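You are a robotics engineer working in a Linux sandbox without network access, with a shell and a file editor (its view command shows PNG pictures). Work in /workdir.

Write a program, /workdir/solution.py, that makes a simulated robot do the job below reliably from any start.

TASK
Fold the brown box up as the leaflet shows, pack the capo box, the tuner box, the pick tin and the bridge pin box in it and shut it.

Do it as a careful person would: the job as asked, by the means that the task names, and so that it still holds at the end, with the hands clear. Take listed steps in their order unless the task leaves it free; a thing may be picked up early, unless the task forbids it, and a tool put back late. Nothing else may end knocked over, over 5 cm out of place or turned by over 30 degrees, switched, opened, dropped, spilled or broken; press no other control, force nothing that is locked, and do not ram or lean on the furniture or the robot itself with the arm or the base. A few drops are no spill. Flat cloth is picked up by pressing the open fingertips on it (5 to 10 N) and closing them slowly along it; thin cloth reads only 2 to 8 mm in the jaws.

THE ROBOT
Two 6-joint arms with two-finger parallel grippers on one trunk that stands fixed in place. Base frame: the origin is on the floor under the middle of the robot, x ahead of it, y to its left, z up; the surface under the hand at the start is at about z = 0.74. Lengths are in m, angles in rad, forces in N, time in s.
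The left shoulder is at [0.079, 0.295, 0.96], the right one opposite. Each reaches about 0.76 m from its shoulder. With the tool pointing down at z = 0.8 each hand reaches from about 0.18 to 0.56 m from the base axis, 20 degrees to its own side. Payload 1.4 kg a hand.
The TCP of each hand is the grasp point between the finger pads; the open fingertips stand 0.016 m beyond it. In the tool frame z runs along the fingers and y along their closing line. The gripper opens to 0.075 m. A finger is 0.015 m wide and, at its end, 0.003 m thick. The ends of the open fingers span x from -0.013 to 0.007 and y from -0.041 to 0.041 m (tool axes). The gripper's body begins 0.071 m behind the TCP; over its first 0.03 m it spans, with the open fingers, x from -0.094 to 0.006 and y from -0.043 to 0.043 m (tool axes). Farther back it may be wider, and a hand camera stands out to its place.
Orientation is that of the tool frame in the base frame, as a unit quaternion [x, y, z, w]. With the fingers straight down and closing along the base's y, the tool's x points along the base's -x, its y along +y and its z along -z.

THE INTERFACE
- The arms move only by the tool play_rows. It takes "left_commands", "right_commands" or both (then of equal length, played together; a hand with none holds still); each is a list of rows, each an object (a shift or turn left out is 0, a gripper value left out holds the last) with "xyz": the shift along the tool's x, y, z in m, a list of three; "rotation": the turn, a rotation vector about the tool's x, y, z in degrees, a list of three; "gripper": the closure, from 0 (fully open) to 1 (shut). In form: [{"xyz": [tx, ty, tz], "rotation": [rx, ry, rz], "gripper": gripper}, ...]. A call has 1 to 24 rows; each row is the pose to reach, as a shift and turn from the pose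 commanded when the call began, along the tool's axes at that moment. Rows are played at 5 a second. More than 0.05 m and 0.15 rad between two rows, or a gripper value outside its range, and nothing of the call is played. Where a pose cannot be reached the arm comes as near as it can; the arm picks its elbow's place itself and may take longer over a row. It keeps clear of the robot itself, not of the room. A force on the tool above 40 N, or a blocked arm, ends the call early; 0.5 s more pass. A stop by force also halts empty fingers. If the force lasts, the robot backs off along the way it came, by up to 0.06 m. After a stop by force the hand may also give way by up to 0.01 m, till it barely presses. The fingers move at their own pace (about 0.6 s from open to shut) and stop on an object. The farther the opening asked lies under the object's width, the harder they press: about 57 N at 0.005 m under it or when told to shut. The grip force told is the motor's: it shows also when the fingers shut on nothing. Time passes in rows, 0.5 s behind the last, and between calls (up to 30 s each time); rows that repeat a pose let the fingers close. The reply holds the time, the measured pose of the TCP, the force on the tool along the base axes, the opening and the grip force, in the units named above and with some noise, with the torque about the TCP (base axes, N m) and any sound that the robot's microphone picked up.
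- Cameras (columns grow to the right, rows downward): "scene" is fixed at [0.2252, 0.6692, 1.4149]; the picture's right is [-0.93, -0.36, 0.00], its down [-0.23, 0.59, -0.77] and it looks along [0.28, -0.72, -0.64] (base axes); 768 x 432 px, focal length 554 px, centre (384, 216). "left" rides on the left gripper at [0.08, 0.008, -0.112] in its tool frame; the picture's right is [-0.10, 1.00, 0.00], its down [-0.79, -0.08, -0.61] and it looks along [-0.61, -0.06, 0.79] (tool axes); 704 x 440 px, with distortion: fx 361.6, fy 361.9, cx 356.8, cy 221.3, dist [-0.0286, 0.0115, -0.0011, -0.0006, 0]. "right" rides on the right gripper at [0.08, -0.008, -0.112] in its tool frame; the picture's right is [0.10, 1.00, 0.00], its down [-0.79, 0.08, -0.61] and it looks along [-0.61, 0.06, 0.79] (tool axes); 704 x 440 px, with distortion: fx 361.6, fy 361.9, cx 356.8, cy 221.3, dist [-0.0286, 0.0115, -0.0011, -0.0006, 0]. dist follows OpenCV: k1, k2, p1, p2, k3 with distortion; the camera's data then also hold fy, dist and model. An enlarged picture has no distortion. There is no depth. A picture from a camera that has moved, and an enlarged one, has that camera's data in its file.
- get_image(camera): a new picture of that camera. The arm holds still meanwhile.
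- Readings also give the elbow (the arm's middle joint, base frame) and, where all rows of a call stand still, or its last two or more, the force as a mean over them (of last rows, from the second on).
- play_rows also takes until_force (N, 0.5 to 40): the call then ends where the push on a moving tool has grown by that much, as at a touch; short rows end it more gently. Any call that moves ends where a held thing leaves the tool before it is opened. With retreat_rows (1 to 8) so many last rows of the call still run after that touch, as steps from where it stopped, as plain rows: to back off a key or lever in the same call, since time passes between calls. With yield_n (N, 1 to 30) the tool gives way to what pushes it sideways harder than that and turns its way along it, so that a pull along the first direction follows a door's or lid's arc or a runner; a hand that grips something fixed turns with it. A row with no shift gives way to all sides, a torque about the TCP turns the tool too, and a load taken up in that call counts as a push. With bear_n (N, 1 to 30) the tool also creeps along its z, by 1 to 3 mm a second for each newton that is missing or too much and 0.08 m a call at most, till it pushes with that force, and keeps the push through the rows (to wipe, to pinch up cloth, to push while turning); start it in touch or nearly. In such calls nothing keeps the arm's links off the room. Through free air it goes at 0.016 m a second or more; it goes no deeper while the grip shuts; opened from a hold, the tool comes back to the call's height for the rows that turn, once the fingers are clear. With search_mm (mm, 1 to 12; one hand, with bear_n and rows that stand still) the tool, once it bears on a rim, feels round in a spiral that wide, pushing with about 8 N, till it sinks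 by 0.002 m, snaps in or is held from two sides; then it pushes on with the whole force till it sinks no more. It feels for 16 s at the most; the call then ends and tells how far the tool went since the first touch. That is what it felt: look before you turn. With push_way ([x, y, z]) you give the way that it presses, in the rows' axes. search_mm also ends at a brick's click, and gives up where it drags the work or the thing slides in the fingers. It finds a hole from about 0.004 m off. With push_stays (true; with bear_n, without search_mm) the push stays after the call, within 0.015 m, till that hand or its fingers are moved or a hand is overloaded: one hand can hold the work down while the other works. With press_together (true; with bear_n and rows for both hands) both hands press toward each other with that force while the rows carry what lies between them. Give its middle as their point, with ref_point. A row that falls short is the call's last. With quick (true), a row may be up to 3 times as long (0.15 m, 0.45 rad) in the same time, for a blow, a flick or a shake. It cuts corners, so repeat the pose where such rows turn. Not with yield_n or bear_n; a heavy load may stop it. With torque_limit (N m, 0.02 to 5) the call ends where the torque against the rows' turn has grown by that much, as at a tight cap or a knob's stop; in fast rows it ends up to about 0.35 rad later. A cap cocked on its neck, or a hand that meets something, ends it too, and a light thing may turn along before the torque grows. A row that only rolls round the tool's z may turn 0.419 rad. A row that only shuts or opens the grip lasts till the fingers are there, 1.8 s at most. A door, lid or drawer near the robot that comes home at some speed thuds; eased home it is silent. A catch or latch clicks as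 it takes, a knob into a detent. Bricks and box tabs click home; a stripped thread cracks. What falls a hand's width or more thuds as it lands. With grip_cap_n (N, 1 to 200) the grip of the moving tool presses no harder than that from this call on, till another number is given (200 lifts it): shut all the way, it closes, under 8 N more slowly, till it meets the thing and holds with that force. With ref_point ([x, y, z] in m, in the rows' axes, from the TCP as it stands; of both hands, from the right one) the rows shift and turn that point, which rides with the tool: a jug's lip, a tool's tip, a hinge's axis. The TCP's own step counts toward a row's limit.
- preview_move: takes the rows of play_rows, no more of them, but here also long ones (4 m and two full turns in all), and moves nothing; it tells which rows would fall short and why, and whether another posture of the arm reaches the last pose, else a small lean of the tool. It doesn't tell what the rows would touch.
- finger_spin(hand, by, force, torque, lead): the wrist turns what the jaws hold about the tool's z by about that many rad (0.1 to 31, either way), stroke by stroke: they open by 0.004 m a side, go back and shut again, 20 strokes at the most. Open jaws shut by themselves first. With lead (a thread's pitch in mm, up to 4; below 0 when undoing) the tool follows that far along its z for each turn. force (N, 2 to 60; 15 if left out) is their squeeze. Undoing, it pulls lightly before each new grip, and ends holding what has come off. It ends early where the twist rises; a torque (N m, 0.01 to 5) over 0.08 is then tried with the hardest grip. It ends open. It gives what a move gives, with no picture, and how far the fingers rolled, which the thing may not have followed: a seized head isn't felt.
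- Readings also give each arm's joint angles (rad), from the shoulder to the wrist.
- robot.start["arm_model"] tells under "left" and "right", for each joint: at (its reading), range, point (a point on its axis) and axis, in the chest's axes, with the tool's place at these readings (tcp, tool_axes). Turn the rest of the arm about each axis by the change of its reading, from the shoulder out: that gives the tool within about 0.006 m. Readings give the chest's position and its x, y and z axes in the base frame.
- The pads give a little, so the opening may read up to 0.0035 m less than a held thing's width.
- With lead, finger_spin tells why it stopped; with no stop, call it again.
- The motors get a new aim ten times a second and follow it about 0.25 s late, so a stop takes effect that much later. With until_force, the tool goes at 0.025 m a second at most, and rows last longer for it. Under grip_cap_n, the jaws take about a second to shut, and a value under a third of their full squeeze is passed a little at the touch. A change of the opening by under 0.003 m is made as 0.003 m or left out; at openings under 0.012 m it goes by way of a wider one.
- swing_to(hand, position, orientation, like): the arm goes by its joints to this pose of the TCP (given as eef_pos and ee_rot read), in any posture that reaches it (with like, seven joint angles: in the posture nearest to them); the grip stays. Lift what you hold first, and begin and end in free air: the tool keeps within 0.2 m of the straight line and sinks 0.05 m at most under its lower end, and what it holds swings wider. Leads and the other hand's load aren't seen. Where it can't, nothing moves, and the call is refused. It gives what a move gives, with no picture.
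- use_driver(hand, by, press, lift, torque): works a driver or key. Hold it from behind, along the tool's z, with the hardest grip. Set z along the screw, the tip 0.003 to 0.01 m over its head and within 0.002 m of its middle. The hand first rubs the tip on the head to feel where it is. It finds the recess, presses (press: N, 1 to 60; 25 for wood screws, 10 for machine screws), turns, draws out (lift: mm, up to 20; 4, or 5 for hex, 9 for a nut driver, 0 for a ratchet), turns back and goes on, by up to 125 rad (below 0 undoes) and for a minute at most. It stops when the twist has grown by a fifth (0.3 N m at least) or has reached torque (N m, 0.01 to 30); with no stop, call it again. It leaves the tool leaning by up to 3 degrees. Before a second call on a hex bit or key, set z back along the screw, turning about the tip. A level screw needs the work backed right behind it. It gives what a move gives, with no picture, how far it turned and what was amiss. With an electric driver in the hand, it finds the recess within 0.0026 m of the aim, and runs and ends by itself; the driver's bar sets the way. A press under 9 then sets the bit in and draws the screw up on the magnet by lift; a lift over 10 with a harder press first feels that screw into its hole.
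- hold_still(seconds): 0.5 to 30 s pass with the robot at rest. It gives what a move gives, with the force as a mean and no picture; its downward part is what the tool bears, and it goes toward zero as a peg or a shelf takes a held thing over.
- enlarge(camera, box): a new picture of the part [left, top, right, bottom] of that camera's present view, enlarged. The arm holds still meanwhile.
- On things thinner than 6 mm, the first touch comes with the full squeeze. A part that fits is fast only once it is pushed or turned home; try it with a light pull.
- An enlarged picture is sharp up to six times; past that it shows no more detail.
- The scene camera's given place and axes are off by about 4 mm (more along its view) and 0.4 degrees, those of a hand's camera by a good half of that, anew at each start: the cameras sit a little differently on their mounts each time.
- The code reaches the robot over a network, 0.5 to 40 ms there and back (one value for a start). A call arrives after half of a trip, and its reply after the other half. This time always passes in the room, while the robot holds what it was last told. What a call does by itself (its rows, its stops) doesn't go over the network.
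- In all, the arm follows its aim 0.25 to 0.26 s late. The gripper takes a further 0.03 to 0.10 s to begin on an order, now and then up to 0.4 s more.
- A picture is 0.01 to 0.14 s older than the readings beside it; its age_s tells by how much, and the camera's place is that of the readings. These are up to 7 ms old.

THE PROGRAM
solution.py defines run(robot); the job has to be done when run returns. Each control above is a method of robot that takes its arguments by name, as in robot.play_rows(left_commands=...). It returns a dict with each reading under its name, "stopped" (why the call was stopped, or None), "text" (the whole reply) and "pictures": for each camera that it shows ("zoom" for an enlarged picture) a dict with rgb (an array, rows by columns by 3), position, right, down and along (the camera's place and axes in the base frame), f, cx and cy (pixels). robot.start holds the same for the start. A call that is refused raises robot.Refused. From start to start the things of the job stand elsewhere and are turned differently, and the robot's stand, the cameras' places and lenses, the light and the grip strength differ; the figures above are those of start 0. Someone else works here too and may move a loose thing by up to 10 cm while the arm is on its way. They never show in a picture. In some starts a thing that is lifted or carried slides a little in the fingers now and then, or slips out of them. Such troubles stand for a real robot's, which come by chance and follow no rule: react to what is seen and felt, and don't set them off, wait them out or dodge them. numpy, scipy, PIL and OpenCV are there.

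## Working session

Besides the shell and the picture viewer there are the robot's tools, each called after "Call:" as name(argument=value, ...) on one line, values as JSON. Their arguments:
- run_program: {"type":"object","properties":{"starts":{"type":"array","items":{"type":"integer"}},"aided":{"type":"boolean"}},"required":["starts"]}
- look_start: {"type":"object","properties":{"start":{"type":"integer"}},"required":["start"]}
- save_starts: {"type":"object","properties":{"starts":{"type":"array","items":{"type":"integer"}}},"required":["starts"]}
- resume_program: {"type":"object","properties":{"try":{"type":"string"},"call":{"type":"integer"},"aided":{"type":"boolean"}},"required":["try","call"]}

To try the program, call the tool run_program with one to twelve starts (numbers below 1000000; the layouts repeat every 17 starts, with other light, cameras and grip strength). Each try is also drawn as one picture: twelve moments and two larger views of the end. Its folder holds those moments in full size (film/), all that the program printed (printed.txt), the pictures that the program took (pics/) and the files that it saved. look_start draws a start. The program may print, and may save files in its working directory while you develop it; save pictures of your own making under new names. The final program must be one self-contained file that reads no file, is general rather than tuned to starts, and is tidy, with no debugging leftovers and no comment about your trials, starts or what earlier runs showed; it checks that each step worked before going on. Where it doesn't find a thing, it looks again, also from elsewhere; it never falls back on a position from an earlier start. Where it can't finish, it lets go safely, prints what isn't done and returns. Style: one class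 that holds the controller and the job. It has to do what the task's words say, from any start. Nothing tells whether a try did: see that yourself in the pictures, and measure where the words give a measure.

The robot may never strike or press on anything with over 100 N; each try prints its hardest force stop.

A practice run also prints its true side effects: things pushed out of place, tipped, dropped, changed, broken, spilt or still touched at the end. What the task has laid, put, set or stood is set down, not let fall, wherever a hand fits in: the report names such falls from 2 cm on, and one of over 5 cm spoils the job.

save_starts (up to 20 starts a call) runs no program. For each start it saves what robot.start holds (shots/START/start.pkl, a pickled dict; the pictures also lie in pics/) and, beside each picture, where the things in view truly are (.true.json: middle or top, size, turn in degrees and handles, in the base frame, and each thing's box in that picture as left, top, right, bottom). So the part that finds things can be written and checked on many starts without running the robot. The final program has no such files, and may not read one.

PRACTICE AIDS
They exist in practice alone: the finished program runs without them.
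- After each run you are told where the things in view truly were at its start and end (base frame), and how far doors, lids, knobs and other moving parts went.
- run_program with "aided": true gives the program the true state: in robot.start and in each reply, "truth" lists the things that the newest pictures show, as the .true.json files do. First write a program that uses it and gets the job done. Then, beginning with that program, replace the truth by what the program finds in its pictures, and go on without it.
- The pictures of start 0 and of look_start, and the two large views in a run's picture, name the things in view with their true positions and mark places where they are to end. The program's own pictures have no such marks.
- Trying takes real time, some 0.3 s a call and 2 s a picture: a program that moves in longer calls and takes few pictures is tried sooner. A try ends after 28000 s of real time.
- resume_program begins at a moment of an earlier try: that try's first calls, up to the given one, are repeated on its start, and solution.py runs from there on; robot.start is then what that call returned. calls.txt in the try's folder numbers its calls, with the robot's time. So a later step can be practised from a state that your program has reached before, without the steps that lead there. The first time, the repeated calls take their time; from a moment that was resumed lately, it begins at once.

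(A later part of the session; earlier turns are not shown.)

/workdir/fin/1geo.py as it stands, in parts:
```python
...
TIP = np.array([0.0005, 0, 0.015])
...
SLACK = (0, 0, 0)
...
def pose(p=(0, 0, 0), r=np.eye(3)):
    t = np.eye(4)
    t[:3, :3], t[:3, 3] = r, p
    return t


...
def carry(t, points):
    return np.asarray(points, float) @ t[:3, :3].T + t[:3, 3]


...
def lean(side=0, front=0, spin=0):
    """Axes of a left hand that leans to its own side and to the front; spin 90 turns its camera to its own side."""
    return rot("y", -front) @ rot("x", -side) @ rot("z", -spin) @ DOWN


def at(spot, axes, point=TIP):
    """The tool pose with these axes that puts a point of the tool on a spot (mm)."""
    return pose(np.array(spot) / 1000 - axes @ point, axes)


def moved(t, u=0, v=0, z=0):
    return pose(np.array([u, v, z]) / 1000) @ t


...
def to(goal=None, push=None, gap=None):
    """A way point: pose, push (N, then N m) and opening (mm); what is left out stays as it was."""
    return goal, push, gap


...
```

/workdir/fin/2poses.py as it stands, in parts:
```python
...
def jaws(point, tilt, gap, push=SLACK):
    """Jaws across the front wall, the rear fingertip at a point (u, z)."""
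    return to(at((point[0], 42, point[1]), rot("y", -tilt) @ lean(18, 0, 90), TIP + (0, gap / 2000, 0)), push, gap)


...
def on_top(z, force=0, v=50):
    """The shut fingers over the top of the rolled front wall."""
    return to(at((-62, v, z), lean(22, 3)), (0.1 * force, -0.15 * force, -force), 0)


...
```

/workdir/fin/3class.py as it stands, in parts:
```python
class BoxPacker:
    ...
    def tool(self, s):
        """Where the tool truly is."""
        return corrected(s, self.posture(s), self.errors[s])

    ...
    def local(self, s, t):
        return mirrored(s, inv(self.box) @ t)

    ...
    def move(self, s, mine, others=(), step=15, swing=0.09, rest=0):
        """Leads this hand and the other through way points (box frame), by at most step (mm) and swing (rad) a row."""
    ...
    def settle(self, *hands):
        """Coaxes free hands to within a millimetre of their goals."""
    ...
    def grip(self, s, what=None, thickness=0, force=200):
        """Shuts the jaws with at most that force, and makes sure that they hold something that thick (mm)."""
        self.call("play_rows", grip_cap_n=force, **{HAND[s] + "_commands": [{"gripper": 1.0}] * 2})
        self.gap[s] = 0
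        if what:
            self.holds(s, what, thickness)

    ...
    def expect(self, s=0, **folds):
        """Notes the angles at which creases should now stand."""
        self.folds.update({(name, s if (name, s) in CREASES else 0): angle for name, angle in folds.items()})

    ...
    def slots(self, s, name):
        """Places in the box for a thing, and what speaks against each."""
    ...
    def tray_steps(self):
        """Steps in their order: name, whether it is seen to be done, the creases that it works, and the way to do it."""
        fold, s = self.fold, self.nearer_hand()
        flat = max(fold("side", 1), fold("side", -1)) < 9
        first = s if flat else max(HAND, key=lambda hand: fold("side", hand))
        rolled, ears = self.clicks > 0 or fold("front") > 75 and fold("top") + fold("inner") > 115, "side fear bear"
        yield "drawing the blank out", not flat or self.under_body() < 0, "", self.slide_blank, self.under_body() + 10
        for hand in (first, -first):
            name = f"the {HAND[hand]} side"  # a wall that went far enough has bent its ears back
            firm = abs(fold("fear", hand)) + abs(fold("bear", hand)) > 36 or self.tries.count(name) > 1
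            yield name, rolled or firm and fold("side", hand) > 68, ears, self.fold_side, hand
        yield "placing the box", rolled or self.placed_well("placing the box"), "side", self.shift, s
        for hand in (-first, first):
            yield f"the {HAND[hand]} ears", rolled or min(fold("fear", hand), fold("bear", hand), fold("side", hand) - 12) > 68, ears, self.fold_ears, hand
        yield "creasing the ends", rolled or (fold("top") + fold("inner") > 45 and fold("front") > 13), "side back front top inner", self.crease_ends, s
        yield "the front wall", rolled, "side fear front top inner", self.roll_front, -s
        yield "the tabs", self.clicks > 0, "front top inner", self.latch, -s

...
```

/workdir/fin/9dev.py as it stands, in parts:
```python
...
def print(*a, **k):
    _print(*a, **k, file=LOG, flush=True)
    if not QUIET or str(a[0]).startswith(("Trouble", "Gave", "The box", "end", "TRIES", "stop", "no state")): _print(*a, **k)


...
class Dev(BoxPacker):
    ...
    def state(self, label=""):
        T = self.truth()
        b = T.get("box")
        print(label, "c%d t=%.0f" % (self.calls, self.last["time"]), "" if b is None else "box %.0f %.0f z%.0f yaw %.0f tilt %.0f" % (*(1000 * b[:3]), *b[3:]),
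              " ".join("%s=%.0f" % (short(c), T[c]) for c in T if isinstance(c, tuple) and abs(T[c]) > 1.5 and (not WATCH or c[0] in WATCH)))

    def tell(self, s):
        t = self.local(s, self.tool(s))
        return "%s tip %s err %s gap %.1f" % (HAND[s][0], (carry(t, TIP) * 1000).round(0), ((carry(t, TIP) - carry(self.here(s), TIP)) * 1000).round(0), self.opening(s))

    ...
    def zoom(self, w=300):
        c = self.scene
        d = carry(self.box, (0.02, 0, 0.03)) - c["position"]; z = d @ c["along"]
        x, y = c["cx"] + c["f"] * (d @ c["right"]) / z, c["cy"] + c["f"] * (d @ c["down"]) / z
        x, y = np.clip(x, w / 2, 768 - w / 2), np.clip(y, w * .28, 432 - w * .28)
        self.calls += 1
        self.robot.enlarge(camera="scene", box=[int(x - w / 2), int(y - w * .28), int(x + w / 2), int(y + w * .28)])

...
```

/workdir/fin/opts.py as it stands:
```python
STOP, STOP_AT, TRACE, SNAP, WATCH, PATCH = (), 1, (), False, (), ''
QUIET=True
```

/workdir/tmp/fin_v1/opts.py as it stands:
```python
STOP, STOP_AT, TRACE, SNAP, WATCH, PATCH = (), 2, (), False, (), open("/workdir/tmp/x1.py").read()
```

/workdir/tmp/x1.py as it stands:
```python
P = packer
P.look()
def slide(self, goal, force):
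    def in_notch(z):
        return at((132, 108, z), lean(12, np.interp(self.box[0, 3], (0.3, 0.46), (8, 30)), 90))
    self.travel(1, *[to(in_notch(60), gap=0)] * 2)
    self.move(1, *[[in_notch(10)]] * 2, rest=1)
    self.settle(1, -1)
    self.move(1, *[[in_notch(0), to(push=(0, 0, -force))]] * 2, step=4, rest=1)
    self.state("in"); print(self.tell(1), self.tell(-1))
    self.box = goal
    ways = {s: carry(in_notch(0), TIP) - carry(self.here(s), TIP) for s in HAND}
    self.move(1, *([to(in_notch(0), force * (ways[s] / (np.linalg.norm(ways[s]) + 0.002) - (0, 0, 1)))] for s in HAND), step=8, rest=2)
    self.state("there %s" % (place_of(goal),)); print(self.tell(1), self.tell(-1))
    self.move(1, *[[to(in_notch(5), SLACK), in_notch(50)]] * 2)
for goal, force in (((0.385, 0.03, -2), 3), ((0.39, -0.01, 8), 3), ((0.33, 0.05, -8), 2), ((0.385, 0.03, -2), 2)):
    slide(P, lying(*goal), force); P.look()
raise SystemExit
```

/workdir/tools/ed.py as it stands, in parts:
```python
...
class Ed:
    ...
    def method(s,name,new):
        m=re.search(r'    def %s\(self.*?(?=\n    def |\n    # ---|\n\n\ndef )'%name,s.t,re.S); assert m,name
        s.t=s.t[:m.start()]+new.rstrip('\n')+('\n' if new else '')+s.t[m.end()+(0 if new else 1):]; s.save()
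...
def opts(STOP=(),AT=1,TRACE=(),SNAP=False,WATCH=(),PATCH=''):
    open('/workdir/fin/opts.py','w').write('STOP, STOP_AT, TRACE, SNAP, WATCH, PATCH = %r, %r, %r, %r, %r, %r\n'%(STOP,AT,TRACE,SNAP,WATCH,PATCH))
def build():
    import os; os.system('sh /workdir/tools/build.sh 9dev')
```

```bash
cd /workdir && echo 10; grep -v "^Trouble\|inspect" runs/093_start10/log.txt | cut -c1-190 | sed -n '5,200p'
```

```text
10
  look[43] t=75 box 321 -70 17 off -22 3 1 
== drawing the blank out +36
  look[50] t=88 box 343 -72 19 off -22 3 0 
== drawing the blank out +15
  look[57] t=100 box 348 -72 20 off -22 4 0 
== drawing the blank out +11
  look[64] t=112 box 351 -72 21 off -23 4 0 
== the right side -1
  look[86] t=165 box 350 -67 22 off -23 4 1 Lside=10 Rside=92 Rfear=-37 Rbear=-36
== the left side +1
  look[99] t=194 box 350 -69 21 off -22 3 0 Lside=89(86) Rside=92 Lfear=-38 Rfear=-37 Lbear=-38 Rbear=-36
== placing the box -1
  look[108] t=206 box 369 -28 8 off -23 3 1 Lside=89(86) Rside=89(87)
== the left ears +1
  look[121] t=237 box 369 -29 8 off -23 2 1 Lside=96(92) Rside=90(87) Lfear=85(82) Rfear=-35 Lbear=85(87) Rbear=-37
== placing the box -1
  look[130] t=250 box 378 1 4 off -24 4 0 Lside=96(92) Rside=94(90)
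== the right ears -1
  look[143] t=281 box 378 1 4 off -23 3 0 Lside=96(92) Rside=96(91) Lfear=84(82) Rfear=84 Lbear=85(87) Rbear=87
== creasing the ends +1
  look[159] t=319 box 404 -1 4 off -22 3 0 front=29 top=11(1) inner=53(60) back=10 Lside=93(89) Rside=91(86)
== the front wall +1
   >> call 176 t=341.1 stopped: stopped in row 3 (left hand): the held thing left the tool; the commanded pose is now the measured one
   >> call 188 t=359.1 heard: click, click
  look[191] t=368 box 405 5 3 off -22 3 0 front=90 top=99(80) inner=90(99) Lside=94(89) Rside=94(89) Lfear=87(90) Rfear=87(90)
== placing the tray +1
  look[200] t=381 box 386 11 2 off -22 3 1 top=98(80)
== the lid -1
  look[216] t=411 box 386 15 2 off -22 4 1 top=99(78) back=37 lid=50
== the left wing +1
   >> call 239 t=439.5 stopped: stopped in row 4 (left hand): the held thing left the tool; the commanded pose is now the measured one
  look[242] t=448 box 386 22 2 off -23 3 1 top=100(78) back=40 lid=48 Lwing=95(91)
== the right wing -1
  look[271] t=486 box 389 16 2 off -22 4 0 top=101(78) inner=87(101) back=44 lid=44 Lwing=94(89) Rwing=95(88)
== the tuck -1
  look[283] t=508 box 393 17 3 off -22 4 0 top=102(76) inner=86(103) back=35 lid=46 tuck=48
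== squaring the front wall +1
  look[295] t=529 box 393 17 3 off -22 4 0 top=102(83)
== placing the open box +1
  look[304] t=541 box 383 22 2 off -22 4 1 top=103(83) inner=85(96)
== packing the capo box 
   found left [454. 225. -39.] (72, 36, 18) true [481. 219. 749. 140.   0.]
   plan 0.23 width 36 tool z [ 0.  0. -1.] slot [-26.  32. -90.] z 3
  look[334] t=580 box 382 22 2 off -22 4 1 top=103(83)
== packing the tuner box 
   found right [ 511. -274.   55.] (62, 40, 18) true [ 532. -276.  749. -126.    0.]
   plan 0.29 width 40 tool z [ 0.17  0.   -0.98] slot [ 23. -37.  90.] z 3
  look[361] t=612 box 382 21 2 off -22 3 1 top=104(83)
== packing the pick tin 
   found left [304. 168.  84.] (55, 40, 16) true [328. 165. 748.  83.   0.]
   plan 0.30 width 40 tool z [ 0.  0. -1.] slot [23. 41. 90.] z 3
  look[388] t=643 box 382 21 2 off -22 3 1 top=105(83)
== packing the bridge pin box 
   found right [ 333. -277.   50.] (50, 36, 16) true [ 356. -279.  748.   49.    0.]
   plan 0.30 width 36 tool z [ 0.  0. -1.] slot [-26. -43.  90.] z 3
   >> call 414 t=672.5 right hand out of reach, approached as far as the arm can: row 1 (row 1: the arm would meet the other arm; short by 0.004 m and 0.017 rad)
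  look[421] t=686 box 381 21 2 off -22 3 1 top=105(83) Rwing=98(88)
== shutting the lid -1
   >> call 425 t=689.2 stopped: stopped in row 12 (right hand): the force on the tool passed its limit at 40 N (the readings are from after th
  look[432] t=705 box 381 21 2 off -22 3 1 top=106(83) back=31 lid=45 tuck=48 Lwing=90 Rwing=101(88)
== shutting the lid -1
   >> call 436 t=708.6 stopped: stopped in row 12 (right hand): the force on the tool passed its limit at 40 N (the readings are from after th
  look[443] t=724 box 381 21 2 off -22 3 1 top=107(83) back=32 lid=45 tuck=48 Lwing=91 Rwing=104(88)
== shutting the lid -1
   >> call 448 t=730.3 stopped: stopped in row 9 (right hand): the force on the tool passed its limit at 40 N (the readings are from after the
  look[455] t=745 box 383 23 2 off -22 3 1 top=108(83) back=36 lid=46 tuck=49 Lwing=90 Rwing=105(88)
== shutting the lid -1
  look[481] t=780 box 380 25 1 off -22 4 1 top=108(82) back=89 lid=91(94) tuck=88 Lwing=89 Rwing=103(88)
The box is folded, packed and shut.
end c484 t=780 box 402 21 z741 yaw 0 tilt 0 Rwing=88 Lwing=89 Rside=89 Lside=90 Rfear=90 Lfear=90 top=82 lid=94 Lbear=89 Rbear=90
TRIES {'drawing the blank out': 3, 'placing the box': 2, 'shutting the lid': 4} troubles ('packing the bridge pin box', 'shutting the lid', 'shutting the lid', 'shutting the lid')
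```

```bash
cd /workdir && cat > tmp/e7.py <<'EOF'
import sys; sys.path.insert(0,'/workdir/tools'); from ed import *
opts({'the front':2,'the right':2,'the left':2,'placing':2,'the tabs':1,'the lid':1},1,('the front',),False,('front','top','inner','fear','side'),''); build()
EOF
python3 tmp/e7.py; head -4 runs/093_start10/log.txt
```

```text
== the calibration 
calibrated t=72 cpu 8.3 box [322.  -70.3  16.5]
   left [-0.8 -1.7  1.3  4.9  0.5  1.4] [1.1 0.4 4.4] [-0.07 -0.13 -0.04] [ 0.6 -3.3 -5.8]
   right [-0.1 -1.5  0.7  3.7 -1.2 -3.4] [-0.2  1.1  3.8] [0.25 0.3  0.01] [-0.2  3.1 -4.7]
```

Call:
resume_program(try="093_start15", call=133, aided=true)

```text
start 15: the program ran to its end; ended at 336 s after 43 calls; force stops 0; side effects: none; picture: runs/094_start15/film.png
truly, at the start (base frame, m): brown box middle [0.355, -0.131, 0.741], turned -77.0 degrees; capo box middle [0.262, 0.133, 0.749], turned -15.0 degrees; brown box inside top [0.357, -0.131, 0.743], turned -77.0 degrees; tuner box middle [0.512, -0.297, 0.749], turned -10.0 degrees; pick tin middle [0.43, 0.118, 0.748], turned -121.0 degrees; bridge pin box middle [0.431, -0.319, 0.748], turned -94.0 degrees; brown box left side middle [0.33, -0.025, 0.741], turned to 0.0 degrees (shut 90.0, open 0.0); brown box left front ear middle [0.238, -0.047, 0.741], turned to -0.0 degrees (shut 90.0, open 0.0); brown box left back ear middle [0.419, -0.004, 0.741], turned to 0.0 degrees (shut 90.0, open 0.0); brown box front wall middle [0.266, -0.153, 0.741], turned to -0.0 degrees (shut 90.0, open 0.0); brown box wall top middle [0.241, -0.159, 0.741], turned to -0.0 degrees (shut 90.0, open 0.0); brown box inner wall middle [0.216, -0.165, 0.741], turned to 0.0 degrees (shut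 90.0, open 0.0); brown box right front ear middle [0.289, -0.259, 0.741], turned to -0.0 degrees (shut 90.0, open 0.0); brown box right side middle [0.38, -0.238, 0.741], turned to 0.0 degrees (shut 90.0, open 0.0); brown box back wall middle [0.444, -0.11, 0.741], turned to -0.0 degrees (shut 90.0, open 0.0); brown box left lid wing middle [0.508, 0.007, 0.741], turned to 0.0 degrees (shut 90.0, open 0.0)
truly, at the end (base frame, m): brown box middle [0.41, -0.029, 0.741], turned -85.0 degrees; capo box middle [0.262, 0.133, 0.749], turned -15.0 degrees; brown box inside top [0.412, -0.029, 0.743], turned -85.0 degrees; tuner box middle [0.512, -0.297, 0.749], turned -10.0 degrees; pick tin middle [0.43, 0.118, 0.748], turned -121.0 degrees; bridge pin box middle [0.431, -0.319, 0.748], turned -94.0 degrees; brown box left side middle [0.403, 0.057, 0.764], turned to 89.4 degrees (shut 90.0, open 0.0); brown box right side middle [0.418, -0.115, 0.764], turned to 89.1 degrees (shut 90.0, open 0.0); brown box right front ear middle [0.348, -0.093, 0.764], turned to 86.6 degrees (shut 90.0, open 0.0); brown box left front ear middle [0.338, 0.023, 0.764], turned to 86.8 degrees (shut 90.0, open 0.0); brown box inner wall middle [0.336, -0.035, 0.789], turned to 74.9 degrees (shut 90.0, open 0.0); brown box wall top middle [0.314, -0.037, 0.781], turned to 39.6 degrees (shut 90.0, open 0.0); brown box left back ear middle [0.472, 0.038, 0.764], turned to 86.1 degrees (shut 90.0, open 0.0); brown box right back ear middle [0.484, -0.084, 0.764], turned to 83.3 degrees (shut 90.0, open 0.0); brown box front wall middle [0.328, -0.036, 0.759], turned to 52.2 degrees (shut 90.0, open 0.0); fret brush middle [0.492, 0.267, 0.76], turned -6.0 degrees
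truly, parts that move: brown box left side turns from 90 (shut) to 0 (open) degrees: 0 at the start, 0 to 160.7 on the way, 89.4 at the end; brown box left front ear turns from 90 (shut) to 0 (open) degrees: -0 at the start, -78 to 160.4 on the way, 86.8 at the end; brown box left back ear turns from 90 (shut) to 0 (open) degrees: 0 at the start, -75.4 to 169.5 on the way, 86.1 at the end; brown box front wall turns from 90 (shut) to 0 (open) degrees: -0 at the start, -3.9 to 90.7 on the way, 52.2 at the end; brown box wall top turns from 90 (shut) to 0 (open) degrees: -0 at the start, -1.2 to 69.5 on the way, 39.6 at the end; brown box inner wall turns from 90 (shut) to 0 (open) degrees: 0 at the start, -1.3 to 131 on the way, 74.9 at the end; brown box right front ear turns from 90 (shut) to 0 (open) degrees: -0 at the start, -69.2 to 157.6 on the way, 86.6 at the end; brown box right side turns from 90 (shut) to 0 (open) degrees: 0 at the start, 0 to 158.8 on the way, 89.1 at the end
Rside=89
         l tip [-62.  38.  19.] err [ 4. -4.  4.] gap 9.9 | r tip [-67.  52.  58.] err [-5.  2. -2.] gap 0.0
  press_tabs:1076 c162 t=318 box 410 -29 z741 yaw 5 tilt 0 Lfear=90 inner=105 front=90 Rfear=90 top=70 Lside=89 Rside=89
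         l tip [-62.  38.  19.] err [ 3. -4.  3.] gap 12.8 | r tip [-63.  52.  47.] err [-1.  2. -2.] gap 0.0
  press_tabs:1079 c164 t=320 box 410 -29 z741 yaw 5 tilt 0 Lfear=90 inner=106 front=91 Rfear=90 top=69 Rside=89 Lside=89
         l tip [-63.  39.  19.] err [ 3. -3.  3.] gap 11.8 | r tip [-62.  52.  47.] err [ 0.  2. -2.] gap 0.0
  press_tabs:1082 c165 t=322 box 410 -29 z741 yaw 5 tilt 0 Lfear=90 Rfear=90 inner=106 front=91 top=69 Lside=89 Rside=89
         l tip [-63.  41.  18.] err [ 2. -1.  3.] gap 14.7 | r tip [-61.  52.  47.] err [ 1.  2. -2.] gap 0.0
  press_tabs:1079 c167 t=324 box 410 -29 z741 yaw 5 tilt 0 Lfear=90 Rfear=90 inner=106 front=90 top=69 Lside=89 Rside=89
         l tip [-62.  40.  19.] err [ 3. -2.  3.] gap 12.2 | r tip [-62.  52.  47.] err [-0.  2. -2.] gap 0.0
  press_tabs:1082 c168 t=325 box 410 -29 z741 yaw 5 tilt 0 Lfear=90 Rfear=90 inner=106 front=90 top=69 Lside=89 Rside=89
         l tip [-61.  41.  19.] err [ 5. -1.  3.] gap 12.2 | r tip [-62.  52.  47.] err [-0.  2. -2.] gap 0.0
  press_tabs:1079 c170 t=327 box 410 -29 z741 yaw 5 tilt 0 Lfear=90 Rfear=90 inner=106 front=90 top=69 Lside=89 Rside=89
         l tip [-61.  41.  19.] err [ 5. -1.  3.] gap 12.2 | r tip [-62.  52.  47.] err [-0.  2. -2.] gap 0.0
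  press_tabs:1082 c171 t=329 box 410 -29 z741 yaw 5 tilt 0 Lfear=90 Rfear=90 inner=106 front=90 top=69 Lside=89 Rside=89
         l tip [-62.  40.  19.] err [ 3. -2.  3.] gap 12.2 | r tip [-62.  52.  47.] err [-0.  2. -2.] gap 0.0
  press_tabs:1083 c172 t=332 box 410 -29 z741 yaw 5 tilt 0 Lfear=90 Rfear=90 inner=106 front=90 top=69 Lside=89 Rside=89
         l tip [-58.  44.  16.] err [-3.  2. -6.] gap 59.8 | r tip [-62.  51.  50.] err [-0.  1.  1.] gap 0.0
  press_tabs:1084 c173 t=334 box 410 -29 z741 yaw 5 tilt 0 inner=75 Lfear=87 top=40 Rfear=87 front=52 Lside=89 Rside=89
         l tip [-57.  43.  75.] err [-2.  1. -5.] gap 59.8 | r tip [-57.  47.  90.] err [ 5. -3.  0.] gap 0.0
  look[173] t=336 box 402 -34 4 off -8 -5 -1 front=58(52) top=29(40) inner=121(75) Lside=95(89) Rside=95(89) Lfear=85 Rfear=64(87)
stop before the right ears
end c176 t=336 box 410 -29 z741 yaw 5 tilt 0 Lside=89 Rside=89 Rfear=87 Lfear=87 inner=75 top=40 front=52
TRIES {'the right ears': 2} troubles ()
```

```bash
cd /workdir && sed -n '3,48p' runs/094_start15/log.txt | cut -c1-150 | sed 's/box 4/4/; s/z74[0-9] //'
```

```text
== the front wall +1
  travel:747 c137 t=281 409 -35 yaw 5 tilt 0 Rside=88 inner=60 Lfear=82 Rfear=81 front=26 Lside=87
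         l tip [-130.   42.   89.] err [-1. -0.  1.] gap 0.0 | r tip [13. 90. 83.] err [-4.  2. -1.] gap 40.3
  take_side:1005 c138 t=282 409 -35 yaw 5 tilt 0 Rside=88 inner=60 Rfear=81 Lfear=82 front=26
         l tip [-129.   41.   90.] err [ 1. -1.  2.] gap 0.0 | r tip [32. 88. 21.] err [-8.  1. -3.] gap 40.3
  roll_front:1052 c140 t=284 409 -32 yaw 5 tilt 0 Rside=88 inner=60 Lfear=82 Rfear=81 front=25
         l tip [-129.   41.   90.] err [ 1. -1.  2.] gap 0.0 | r tip [38. 86. 22.] err [-2. -1. -1.] gap 2.2
  roll_front:1054 c142 t=286 409 -32 yaw 5 tilt 0 Rside=89 inner=60 Lfear=82 front=25 Rfear=81 Lside=87
         l tip [-122.   45.    8.] err [-3.  3. -0.] gap 0.0 | r tip [38. 86. 23.] err [-2. -1. -1.] gap 2.2
  roll_front:1056 c143 t=290 413 -29 yaw 2 tilt 1 Lfear=90 Rside=90 front=90 inner=60 Lside=85 Rfear=90
         l tip [-65.  48.  42.] err [9. 6. 6.] gap 0.0 | r tip [34. 85. 20.] err [-6. -2. -4.] gap 2.2
  roll_front:1057 c144 t=292 412 -30 yaw 3 tilt 0 Rside=88 inner=60 front=44 Lfear=82 Rfear=85
         l tip [-126.   37.   65.] err [ 3. -5.  1.] gap 32.0 | r tip [36. 84. 20.] err [-4. -3. -3.] gap 2.2
  roll_front:1061 c145 t=293 412 -30 yaw 3 tilt 0 Rside=88 inner=63 Lfear=82 front=46 Rfear=85 Lside=85
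         l tip [-109.   42.   66.] err [2. 0. 2.] gap 39.0 | r tip [36. 84. 20.] err [-4. -3. -3.] gap 2.2
  roll_front:1061 c146 t=294 412 -30 yaw 3 tilt 0 Rside=88 inner=73 top=3 Lfear=86 front=65 Rfear=88 Lside=84
         l tip [-80.  42.  64.] err [3. 0. 2.] gap 41.9 | r tip [36. 84. 20.] err [-4. -3. -3.] gap 2.2
  roll_front:1061 c147 t=295 412 -30 yaw 3 tilt 0 Rside=88 top=5 inner=91 Lfear=88 front=79 Lside=84 Rfear=89
         l tip [-59.  41.  50.] err [ 2. -1.  1.] gap 39.0 | r tip [36. 84. 20.] err [-4. -3. -3.] gap 2.2
  roll_front:1061 c148 t=296 412 -30 yaw 3 tilt 0 Lfear=89 Rside=88 top=8 inner=111 front=82 Lside=85 Rfear=89
         l tip [-57.  41.  38.] err [-1. -1.  2.] gap 33.0 | r tip [36. 84. 20.] err [-4. -3. -3.] gap 2.2
   >> call 149 t=297.7 stopped: stopped in row 2 (left hand): the held thing left the tool; the commanded pose is now the measured one
  roll_front:1061 c150 t=299 412 -30 yaw 3 tilt 0 Lfear=90 Rside=88 top=9 inner=123 front=89 Lside=87 Rfear=90
         l tip [-55.  41.  34.] err [ 3. -1.  6.] gap 24.0 | r tip [36. 84. 20.] err [-4. -3. -3.] gap 2.2
   >> call 151 t=300.4 stopped: stopped in row 3 (left hand): the held thing left the tool; the commanded pose is now the measured one
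  roll_front:1061 c152 t=301 412 -30 yaw 3 tilt 0 Lfear=90 Rside=88 top=21 inner=131 front=90 Lside=88 Rfear=90
         l tip [-57.  41.  31.] err [ 5. -1.  8.] gap 16.0 | r tip [36. 84. 20.] err [-4. -3. -3.] gap 2.2
  roll_front:1061 c153 t=303 412 -30 yaw 3 tilt 0 Lfear=90 Rside=89 top=37 inner=129 front=91 Lside=89 Rfear=90
         l tip [-58.  40.  30.] err [ 6. -2. 11.] gap 11.5 | r tip [36. 84. 20.] err [-4. -3. -3.] gap 2.2
  roll_front:1063 c155 t=308 412 -30 yaw 3 tilt 4 Lfear=90 top=55 inner=124 front=91 Rside=89 Lside=89 Rfear=90
         l tip [-63.  40.  29.] err [ 1. -2.  9.] gap 8.0 | r tip [19. 88. 82.] err [ 2. -0. -2.] gap 40.3
  press_tabs:1074 c156 t=309 411 -30 yaw 5 tilt 0 Lfear=90 inner=126 front=91 top=50 Rfear=90 Lside=89 Rside=89
         l tip [-62.  38.  19.] err [ 4. -4.  4.] gap 9.9 | r tip [-67.  52.  58.] err [-5.  2. -2.] gap 0.0
  press_tabs:1076 c162 t=318 410 -29 yaw 5 tilt 0 Lfear=90 inner=105 front=90 Rfear=90 top=70 Lside=89 Rside=89
         l tip [-62.  38.  19.] err [ 3. -4.  3.] gap 12.8 | r tip [-63.  52.  47.] err [-1.  2. -2.] gap 0.0
  press_tabs:1079 c164 t=320 410 -29 yaw 5 tilt 0 Lfear=90 inner=106 front=91 Rfear=90 top=69 Rside=89 Lside=89
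         l tip [-63.  39.  19.] err [ 3. -3.  3.] gap 11.8 | r tip [-62.  52.  47.] err [ 0.  2. -2.] gap 0.0
  press_tabs:1082 c165 t=322 410 -29 yaw 5 tilt 0 Lfear=90 Rfear=90 inner=106 front=91 top=69 Lside=89 Rside=89
         l tip [-63.  41.  18.] err [ 2. -1.  3.] gap 14.7 | r tip [-61.  52.  47.] err [ 1.  2. -2.] gap 0.0
  press_tabs:1079 c167 t=324 410 -29 yaw 5 tilt 0 Lfear=90 Rfear=90 inner=106 front=90 top=69 Lside=89 Rside=89
         l tip [-62.  40.  19.] err [ 3. -2.  3.] gap 12.2 | r tip [-62.  52.  47.] err [-0.  2. -2.] gap 0.0
  press_tabs:1082 c168 t=325 410 -29 yaw 5 tilt 0 Lfear=90 Rfear=90 inner=106 front=90 top=69 Lside=89 Rside=89
         l tip [-61.  41.  19.] err [ 5. -1.  3.] gap 12.2 | r tip [-62.  52.  47.] err [-0.  2. -2.] gap 0.0
  press_tabs:1079 c170 t=327 410 -29 yaw 5 tilt 0 Lfear=90 Rfear=90 inner=106 front=90 top=69 Lside=89 Rside=89
         l tip [-61.  41.  19.] err [ 5. -1.  3.] gap 12.2 | r tip [-62.  52.  47.] err [-0.  2. -2.] gap 0.0
  press_tabs:1082 c171 t=329 410 -29 yaw 5 tilt 0 Lfear=90 Rfear=90 inner=106 front=90 top=69 Lside=89 Rside=89
```

```bash
cd /workdir && cat > tmp/e8.py <<'EOF'
import sys; sys.path.insert(0,'/workdir/tools'); from ed import *
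PATCH='''
import types
def press_tabs(self, s):
    print("stop jaws", self.tell(s))
    self.move(-s, [on_top(80), on_top(60)], [jaws((-59.5, 15), -3, 12.5)], step=25, swing=0.14)
    for du in %s:
        self.move(-s, [to(moved(on_top(56)[0], u=du), SLACK)], rest=1)
        self.settle(-s)
        self.move(-s, [to(moved(on_top(z,f)[0], u=du), on_top(z,f)[1]) for z,f in ((52,4),(49,26))], rest=2)
        self.state("stop du %%d clicks %%d" %% (du, self.clicks)); print("stop   ", self.tell(1), self.tell(-1))
        self.grip(s, force=10); self.move(-s, [to()], rest=2)
        self.state("stop   gripped clicks %%d" %% self.clicks); print("stop   ", self.tell(1))
        if self.clicks: break
        self.move(s, [to(gap=15)], rest=3)
        self.move(-s, [to(push=SLACK)])
    self.zoom(160)
    raise SystemExit("stop")
packer.press_tabs = types.MethodType(press_tabs, packer)
''' % sys.argv[1]
opts({},1,(),False,('top','inner'),PATCH); open('/workdir/fin/opts.py','a').write('QUIET=True\n'); build()
EOF
python3 tmp/e8.py "(10,8,6,4,2,0)"
```

```text
(no output)
```

Call:
resume_program(try="093_start15", call=133, aided=true)

```text
start 15: the program crashed; ended at 275 s after 0 calls; force stops 0; side effects: none; picture: runs/095_start15/film.png
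truly, at the start (base frame, m): brown box middle [0.355, -0.131, 0.741], turned -77.0 degrees; capo box middle [0.262, 0.133, 0.749], turned -15.0 degrees; brown box inside top [0.357, -0.131, 0.743], turned -77.0 degrees; tuner box middle [0.512, -0.297, 0.749], turned -10.0 degrees; pick tin middle [0.43, 0.118, 0.748], turned -121.0 degrees; bridge pin box middle [0.431, -0.319, 0.748], turned -94.0 degrees; brown box left side middle [0.33, -0.025, 0.741], turned to 0.0 degrees (shut 90.0, open 0.0); brown box left front ear middle [0.238, -0.047, 0.741], turned to -0.0 degrees (shut 90.0, open 0.0); brown box left back ear middle [0.419, -0.004, 0.741], turned to 0.0 degrees (shut 90.0, open 0.0); brown box front wall middle [0.266, -0.153, 0.741], turned to -0.0 degrees (shut 90.0, open 0.0); brown box wall top middle [0.241, -0.159, 0.741], turned to -0.0 degrees (shut 90.0, open 0.0); brown box inner wall middle [0.216, -0.165, 0.741], turned to 0.0 degrees (shut 90.0, open 0.0); brown box right front ear middle [0.289, -0.259, 0.741], turned to -0.0 degrees (shut 90.0, open 0.0); brown box right side middle [0.38, -0.238, 0.741], turned to 0.0 degrees (shut 90.0, open 0.0); brown box back wall middle [0.444, -0.11, 0.741], turned to -0.0 degrees (shut 90.0, open 0.0); brown box left lid wing middle [0.508, 0.007, 0.741], turned to 0.0 degrees (shut 90.0, open 0.0)
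truly, at the end (base frame, m): brown box middle [0.409, -0.035, 0.741], turned -85.0 degrees; capo box middle [0.262, 0.133, 0.749], turned -15.0 degrees; brown box inside top [0.411, -0.035, 0.743], turned -85.0 degrees; tuner box middle [0.512, -0.297, 0.749], turned -10.0 degrees; pick tin middle [0.43, 0.118, 0.748], turned -121.0 degrees; bridge pin box middle [0.431, -0.319, 0.748], turned -94.0 degrees; brown box right side middle [0.417, -0.122, 0.764], turned to 88.2 degrees (shut 90.0, open 0.0); brown box right back ear middle [0.483, -0.091, 0.765], turned to 83.5 degrees (shut 90.0, open 0.0); brown box right front ear middle [0.344, -0.1, 0.765], turned to 80.9 degrees (shut 90.0, open 0.0); brown box left front ear middle [0.335, 0.019, 0.766], turned to 82.2 degrees (shut 90.0, open 0.0); brown box inner wall middle [0.293, -0.045, 0.786], turned to 60.3 degrees (shut 90.0, open 0.0); brown box wall top middle [0.297, -0.044, 0.763], turned to 1.1 degrees (shut 90.0, open 0.0); brown box back wall middle [0.5, -0.027, 0.748], turned to 16.1 degrees (shut 90.0, open 0.0); brown box left side middle [0.402, 0.053, 0.764], turned to 86.9 degrees (shut 90.0, open 0.0); brown box front wall middle [0.32, -0.042, 0.751], turned to 25.9 degrees (shut 90.0, open 0.0); brown box right lid wing middle [0.593, -0.118, 0.773], turned to 1.0 degrees (shut 90.0, open 0.0)
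truly, parts that move: brown box left side turns from 90 (shut) to 0 (open) degrees: 0 at the start, 0 to 86.9 on the way, 86.9 at the end; brown box left front ear turns from 90 (shut) to 0 (open) degrees: -0 at the start, -0 to 82.2 on the way, 82.2 at the end; brown box left back ear turns from 90 (shut) to 0 (open) degrees: 0 at the start, 0 to 86.2 on the way, 86.2 at the end; brown box front wall turns from 90 (shut) to 0 (open) degrees: -0 at the start, -0 to 25.9 on the way, 25.9 at the end; brown box wall top turns from 90 (shut) to 0 (open) degrees: -0 at the start, -0 to 1.1 on the way, 1.1 at the end; brown box inner wall turns from 90 (shut) to 0 (open) degrees: 0 at the start, 0 to 60.3 on the way, 60.3 at the end; brown box right front ear turns from 90 (shut) to 0 (open) degrees: -0 at the start, -0 to 80.9 on the way, 80.9 at the end; brown box right side turns from 90 (shut) to 0 (open) degrees: 0 at the start, 0 to 88.2 on the way, 88.2 at the end
Traceback (most recent call last):
  File "solution.py", line 1590, in run
    packer.run()
    ~~~~~~~~~~^^
  File "solution.py", line 1564, in run
    self.work()
    ~~~~~~~~~^^
  File "solution.py", line 1409, in work
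    self.look()
    ~~~~~~~~~^^
  File "solution.py", line 1516, in look
    pickle.dump(keep, open("state_%d_%.2f.pkl" % (self.calls, self.last["time"]), "wb"))
    ~~~~~~~~~~~^^^^^^^^^^^^^^^^^^^^^^^^^^^^^^^^^^^^^^^^^^^^^^^^^^^^^^^^^^^^^^^^^^^^^^^^^
_pickle.PicklingError: Can't pickle <class '<run_path>.Dev'>: import of module '<run_path>' failed
```

```bash
cd /workdir && sed -i 's/^packer.press_tabs = types.MethodType(press_tabs, packer)/type(packer).press_tabs = press_tabs/' tmp/e8.py && rm -f runs/095_start15/state_*.pkl && python3 tmp/e8.py "(10,8,6,4,2,0)"
```

```text
(no output)
```

Call:
resume_program(try="093_start15", call=133, aided=true)

```text
start 15: the program ran to its end; ended at 398 s after 82 calls; force stops 0; side effects: spares box front is still touched; spares box inner is still touched; picture: runs/096_start15/film.png
truly, at the start (base frame, m): brown box middle [0.355, -0.131, 0.741], turned -77.0 degrees; capo box middle [0.262, 0.133, 0.749], turned -15.0 degrees; brown box inside top [0.357, -0.131, 0.743], turned -77.0 degrees; tuner box middle [0.512, -0.297, 0.749], turned -10.0 degrees; pick tin middle [0.43, 0.118, 0.748], turned -121.0 degrees; bridge pin box middle [0.431, -0.319, 0.748], turned -94.0 degrees; brown box left side middle [0.33, -0.025, 0.741], turned to 0.0 degrees (shut 90.0, open 0.0); brown box left front ear middle [0.238, -0.047, 0.741], turned to -0.0 degrees (shut 90.0, open 0.0); brown box left back ear middle [0.419, -0.004, 0.741], turned to 0.0 degrees (shut 90.0, open 0.0); brown box front wall middle [0.266, -0.153, 0.741], turned to -0.0 degrees (shut 90.0, open 0.0); brown box wall top middle [0.241, -0.159, 0.741], turned to -0.0 degrees (shut 90.0, open 0.0); brown box inner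 wall middle [0.216, -0.165, 0.741], turned to 0.0 degrees (shut 90.0, open 0.0); brown box right front ear middle [0.289, -0.259, 0.741], turned to -0.0 degrees (shut 90.0, open 0.0); brown box right side middle [0.38, -0.238, 0.741], turned to 0.0 degrees (shut 90.0, open 0.0); brown box back wall middle [0.444, -0.11, 0.741], turned to -0.0 degrees (shut 90.0, open 0.0); brown box left lid wing middle [0.508, 0.007, 0.741], turned to 0.0 degrees (shut 90.0, open 0.0)
truly, at the end (base frame, m): brown box middle [0.403, -0.044, 0.741], turned -88.0 degrees; capo box middle [0.262, 0.133, 0.749], turned -15.0 degrees; brown box inside top [0.404, -0.043, 0.743], turned -88.0 degrees; tuner box middle [0.512, -0.297, 0.749], turned -10.0 degrees; pick tin middle [0.43, 0.118, 0.748], turned -121.0 degrees; bridge pin box middle [0.431, -0.319, 0.748], turned -94.0 degrees; brown box left front ear middle [0.335, 0.013, 0.764], turned to 90.0 degrees (shut 90.0, open 0.0); brown box right front ear middle [0.339, -0.104, 0.765], turned to 89.9 degrees (shut 90.0, open 0.0); brown box inner wall middle [0.342, -0.045, 0.769], turned to 122.0 degrees (shut 90.0, open 0.0); brown box front wall middle [0.334, -0.046, 0.764], turned to 90.5 degrees (shut 90.0, open 0.0); brown box wall top middle [0.337, -0.046, 0.789], turned to 50.8 degrees (shut 90.0, open 0.0); brown box right side middle [0.405, -0.131, 0.764], turned to 87.6 degrees (shut 90.0, open 0.0); brown box left side middle [0.4, 0.043, 0.764], turned to 89.1 degrees (shut 90.0, open 0.0); brown box right back ear middle [0.473, -0.104, 0.765], turned to 83.1 degrees (shut 90.0, open 0.0); brown box left back ear middle [0.468, 0.02, 0.764], turned to 85.9 degrees (shut 90.0, open 0.0); brown box back wall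 middle [0.494, -0.041, 0.747], turned to 14.2 degrees (shut 90.0, open 0.0)
truly, parts that move: brown box left side turns from 90 (shut) to 0 (open) degrees: 0 at the start, 0 to 89.1 on the way, 89.1 at the end; brown box left front ear turns from 90 (shut) to 0 (open) degrees: -0 at the start, -0 to 90 on the way, 90 at the end; brown box left back ear turns from 90 (shut) to 0 (open) degrees: 0 at the start, 0 to 86.2 on the way, 85.9 at the end; brown box front wall turns from 90 (shut) to 0 (open) degrees: -0 at the start, -0 to 90.7 on the way, 90.5 at the end; brown box wall top turns from 90 (shut) to 0 (open) degrees: -0 at the start, -0 to 55.5 on the way, 50.8 at the end; brown box inner wall turns from 90 (shut) to 0 (open) degrees: 0 at the start, 0 to 130.4 on the way, 122 at the end; brown box right front ear turns from 90 (shut) to 0 (open) degrees: -0 at the start, -0 to 90 on the way, 89.9 at the end; brown box right side turns from 90 (shut) to 0 (open) degrees: 0 at the start, 0 to 89.6 on the way, 87.6 at the end
stop jaws l tip [-65.  41.  29.] err [-0. -1. 10.] gap 8.0
stop du 10 clicks 0 c158 t=314 box 409 -31 z742 yaw 5 tilt 0 inner=122 top=50
stop    l tip [-64.  38.  19.] err [ 2. -4.  4.] gap 12.8 r tip [-51.  63.  13.] err [  1.  13. -36.] gap 0.0
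stop   gripped clicks 0 c160 t=316 box 409 -31 z741 yaw 5 tilt 0 inner=122 top=52
stop    l tip [-65.  38.  19.] err [ 1. -4.  4.] gap 11.2
stop du 8 clicks 0 c169 t=330 box 407 -32 z741 yaw 5 tilt 0 inner=122 top=47
stop    l tip [-65.  38.  19.] err [ 0. -4.  4.] gap 14.7 r tip [-51.  64.  14.] err [  3.  14. -35.] gap 0.0
stop   gripped clicks 0 c171 t=332 box 407 -32 z741 yaw 5 tilt 0 inner=123 top=49
stop    l tip [-66.  38.  19.] err [-1. -4.  3.] gap 12.8
stop du 6 clicks 0 c180 t=346 box 406 -37 z742 yaw 4 tilt 0 inner=122 top=48
stop    l tip [-66.  38.  18.] err [-0. -4.  3.] gap 14.1 r tip [-54.  68.  12.] err [  2.  18. -37.] gap 0.0
stop   gripped clicks 0 c182 t=348 box 406 -37 z741 yaw 4 tilt 0 inner=122 top=51
stop    l tip [-67.  38.  18.] err [-1. -4.  3.] gap 12.8
stop du 4 clicks 0 c191 t=362 box 405 -41 z742 yaw 2 tilt 0 inner=122 top=48
stop    l tip [-65.  37.  19.] err [ 1. -5.  3.] gap 15.0 r tip [-56.  69.  10.] err [  2.  19. -39.] gap 0.0
stop   gripped clicks 0 c193 t=364 box 406 -41 z742 yaw 2 tilt 0 inner=122 top=51
stop    l tip [-67.  37.  19.] err [-1. -5.  3.] gap 12.5
stop du 2 clicks 0 c199 t=375 box 404 -41 z741 yaw 2 tilt 0 inner=122 top=49
stop    l tip [-67.  37.  18.] err [-2. -5.  3.] gap 14.4 r tip [-57.  70.  10.] err [  3.  20. -39.] gap 0.0
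stop   gripped clicks 0 c201 t=377 box 405 -41 z741 yaw 2 tilt 0 inner=122 top=51
stop    l tip [-68.  37.  18.] err [-2. -5.  3.] gap 12.8
stop du 0 clicks 0 c210 t=391 box 402 -43 z741 yaw 2 tilt 0 inner=122 top=48
stop    l tip [-70.  39.  18.] err [-4. -3.  2.] gap 15.4 r tip [-61.  70.  11.] err [  1.  20. -38.] gap 0.0
stop   gripped clicks 0 c212 t=393 box 402 -43 z741 yaw 2 tilt 0 inner=122 top=52
stop    l tip [-70.  39.  18.] err [-4. -3.  3.] gap 13.1
stop
end c215 t=398 box 403 -44 z741 yaw 2 tilt 0 inner=122 top=51
TRIES {} troubles ()
```

```bash
cd /workdir && cat > tmp/e9.py <<'EOF'
import sys; sys.path.insert(0,'/workdir/tools'); from ed import *
C.method('press_tabs','''    def press_tabs(self, s):
        """The other hand presses on the wall's top, while this one squeezes the inner wall's foot over the slots."""
        self.box = self.box @ pose((np.clip(carry(self.local(s, self.tool(s)), TIP)[0] + 0.0657, -0.006, 0.006), 0, 0))
        self.move(-s, [on_top(80), on_top(60)], [jaws((-59.5, 15), -3, 12.5)], step=25, swing=0.14)
        self.settle(-s)
        self.move(-s, [on_top(52, 4), on_top(49, 26)], rest=1)
        for force in (10, 20, 35, 60):
            self.grip(s, force=force)
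            self.move(-s, [to()], rest=2)
            if not self.clicks:
                self.move(s, [to(gap=15.5)], rest=3)
            if self.clicks:
                break
        self.move(s, [jaws((-45, 18), 0, 30), jaws((-25, 22), 0, 60)], [on_top(49, 8)], rest=1)
        self.move(s, [jaws((-25, 80), 0, 60)], [on_top(50), on_top(90)], step=20)
        self.expect(**dict(front=89, top=82, inner=97) if self.clicks else dict(front=54, top=40, inner=75))
''')
P.sub('at((-62, v, z), lean(22, 3))','at((-63, v, z), lean(22, 3))')
C.sub('"side fear front top inner", self.roll_front','"front top inner", self.roll_front')
opts({'the front':2,'the right':2,'the left':2,'placing':2,'the tabs':1,'the lid':1,'placing the tray':1},1,('the front',),False,('front','top','inner'),''); open('/workdir/fin/opts.py','a').write('QUIET=True\n'); build()
EOF
python3 tmp/e9.py
```

```text
(no output)
```

Call:
resume_program(try="093_start15", call=133, aided=true)

```text
start 15: the program ran to its end; ended at 328 s after 36 calls; force stops 0; side effects: none; picture: runs/097_start15/film.png
truly, at the start (base frame, m): brown box middle [0.355, -0.131, 0.741], turned -77.0 degrees; capo box middle [0.262, 0.133, 0.749], turned -15.0 degrees; brown box inside top [0.357, -0.131, 0.743], turned -77.0 degrees; tuner box middle [0.512, -0.297, 0.749], turned -10.0 degrees; pick tin middle [0.43, 0.118, 0.748], turned -121.0 degrees; bridge pin box middle [0.431, -0.319, 0.748], turned -94.0 degrees; brown box left side middle [0.33, -0.025, 0.741], turned to 0.0 degrees (shut 90.0, open 0.0); brown box left front ear middle [0.238, -0.047, 0.741], turned to -0.0 degrees (shut 90.0, open 0.0); brown box left back ear middle [0.419, -0.004, 0.741], turned to 0.0 degrees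 (shut 90.0, open 0.0); brown box front wall middle [0.266, -0.153, 0.741], turned to -0.0 degrees (shut 90.0, open 0.0); brown box wall top middle [0.241, -0.159, 0.741], turned to -0.0 degrees (shut 90.0, open 0.0); brown box inner wall middle [0.216, -0.165, 0.741], turned to 0.0 degrees (shut 90.0, open 0.0); brown box right front ear middle [0.289, -0.259, 0.741], turned to -0.0 degrees (shut 90.0, open 0.0); brown box right side middle [0.38, -0.238, 0.741], turned to 0.0 degrees (shut 90.0, open 0.0); brown box back wall middle [0.444, -0.11, 0.741], turned to -0.0 degrees (shut 90.0, open 0.0); brown box left lid wing middle [0.508, 0.007, 0.741], turned to 0.0 degrees (shut 90.0, open 0.0)
truly, at the end (base frame, m): brown box middle [0.411, -0.029, 0.741], turned -85.0 degrees; capo box middle [0.262, 0.133, 0.749], turned -15.0 degrees; brown box inside top [0.413, -0.028, 0.743], turned -85.0 degrees; tuner box middle [0.512, -0.297, 0.749], turned -10.0 degrees; pick tin middle [0.43, 0.118, 0.748], turned -121.0 degrees; bridge pin box middle [0.431, -0.319, 0.748], turned -94.0 degrees; brown box left side middle [0.404, 0.058, 0.764], turned to 89.0 degrees (shut 90.0, open 0.0); brown box right side middle [0.419, -0.115, 0.764], turned to 89.1 degrees (shut 90.0, open 0.0); brown box right front ear middle [0.351, -0.092, 0.764], turned to 89.6 degrees (shut 90.0, open 0.0); brown box left front ear middle [0.341, 0.024, 0.765], turned to 89.6 degrees (shut 90.0, open 0.0); brown box wall top middle [0.346, -0.034, 0.787], turned to 81.4 degrees (shut 90.0, open 0.0); brown box left back ear middle [0.473, 0.038, 0.764], turned to 86.1 degrees (shut 90.0, open 0.0); brown box inner wall middle [0.349, -0.034, 0.765], turned to 97.6 degrees (shut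 90.0, open 0.0); brown box front wall middle [0.342, -0.034, 0.764], turned to 89.4 degrees (shut 90.0, open 0.0); brown box right back ear middle [0.485, -0.084, 0.764], turned to 83.4 degrees (shut 90.0, open 0.0); fret brush middle [0.492, 0.267, 0.76], turned -6.0 degrees
truly, parts that move: brown box left side turns from 90 (shut) to 0 (open) degrees: 0 at the start, 0 to 89 on the way, 89 at the end; brown box left front ear turns from 90 (shut) to 0 (open) degrees: -0 at the start, -0 to 90.1 on the way, 89.6 at the end; brown box left back ear turns from 90 (shut) to 0 (open) degrees: 0 at the start, 0 to 86.2 on the way, 86.1 at the end; brown box front wall turns from 90 (shut) to 0 (open) degrees: -0 at the start, -0 to 90.7 on the way, 89.4 at the end; brown box wall top turns from 90 (shut) to 0 (open) degrees: -0 at the start, -0 to 82.9 on the way, 81.4 at the end; brown box inner wall turns from 90 (shut) to 0 (open) degrees: 0 at the start, 0 to 131.2 on the way, 97.6 at the end; brown box right front ear turns from 90 (shut) to 0 (open) degrees: -0 at the start, -0 to 90.1 on the way, 89.6 at the end; brown box right side turns from 90 (shut) to 0 (open) degrees: 0 at the start, 0 to 89.7 on the way, 89.1 at the end
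stop before placing the tray
end c169 t=328 box 411 -29 z741 yaw 5 tilt 0 top=81 inner=98 front=89
TRIES {} troubles ()
```

```bash
cd /workdir && grep -A60 "roll_front:1063" runs/097_start15/log.txt | cut -c1-150 | sed 's/box 4/4/; s/z74[0-9] //'
```

```text
  roll_front:1063 c155 t=308 413 -29 yaw 3 tilt 5 top=55 inner=123 front=91
         l tip [-63.  41.  29.] err [ 2. -1. 10.] gap 8.0 | r tip [20. 87. 82.] err [ 4. -1. -2.] gap 40.3
  press_tabs:1075 c156 t=310 411 -29 yaw 5 tilt 0 inner=124 front=91 top=50
         l tip [-65.  38.  19.] err [ 1. -4.  4.] gap 11.8 | r tip [-65.  49.  58.] err [-2. -1. -2.] gap 0.0
   >> call 162 t=317.7 heard: click, click
  press_tabs:1077 c162 t=318 411 -29 yaw 5 tilt 0 inner=98 front=91 top=83
         l tip [-66.  40.  18.] err [-1. -2.  2.] gap 13.4 | r tip [-61.  53.  46.] err [ 2.  3. -3.] gap 0.0
  press_tabs:1080 c164 t=320 411 -29 yaw 5 tilt 0 inner=98 front=90 top=83
         l tip [-66.  40.  18.] err [-0. -2.  3.] gap 9.0 | r tip [-62.  53.  46.] err [ 1.  3. -3.] gap 0.0
  press_tabs:1085 c165 t=323 411 -29 yaw 5 tilt 0 inner=98 front=90 top=83
         l tip [-62.  43.  15.] err [-7.  1. -7.] gap 60.2 | r tip [-61.  51.  49.] err [ 2.  1. -0.] gap 0.0
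  press_tabs:1086 c166 t=325 411 -29 yaw 5 tilt 0 top=81 inner=98 front=89
         l tip [-58.  40.  75.] err [-3. -2. -5.] gap 60.2 | r tip [-58.  49.  89.] err [ 5. -1. -1.] gap 0.0
  look[166] t=328 407 -33 4 off -4 -4 -1 front=90 top=71(81) inner=97
stop before placing the tray
end c169 t=328 411 -29 yaw 5 tilt 0 top=81 inner=98 front=89
TRIES {} troubles ()
```

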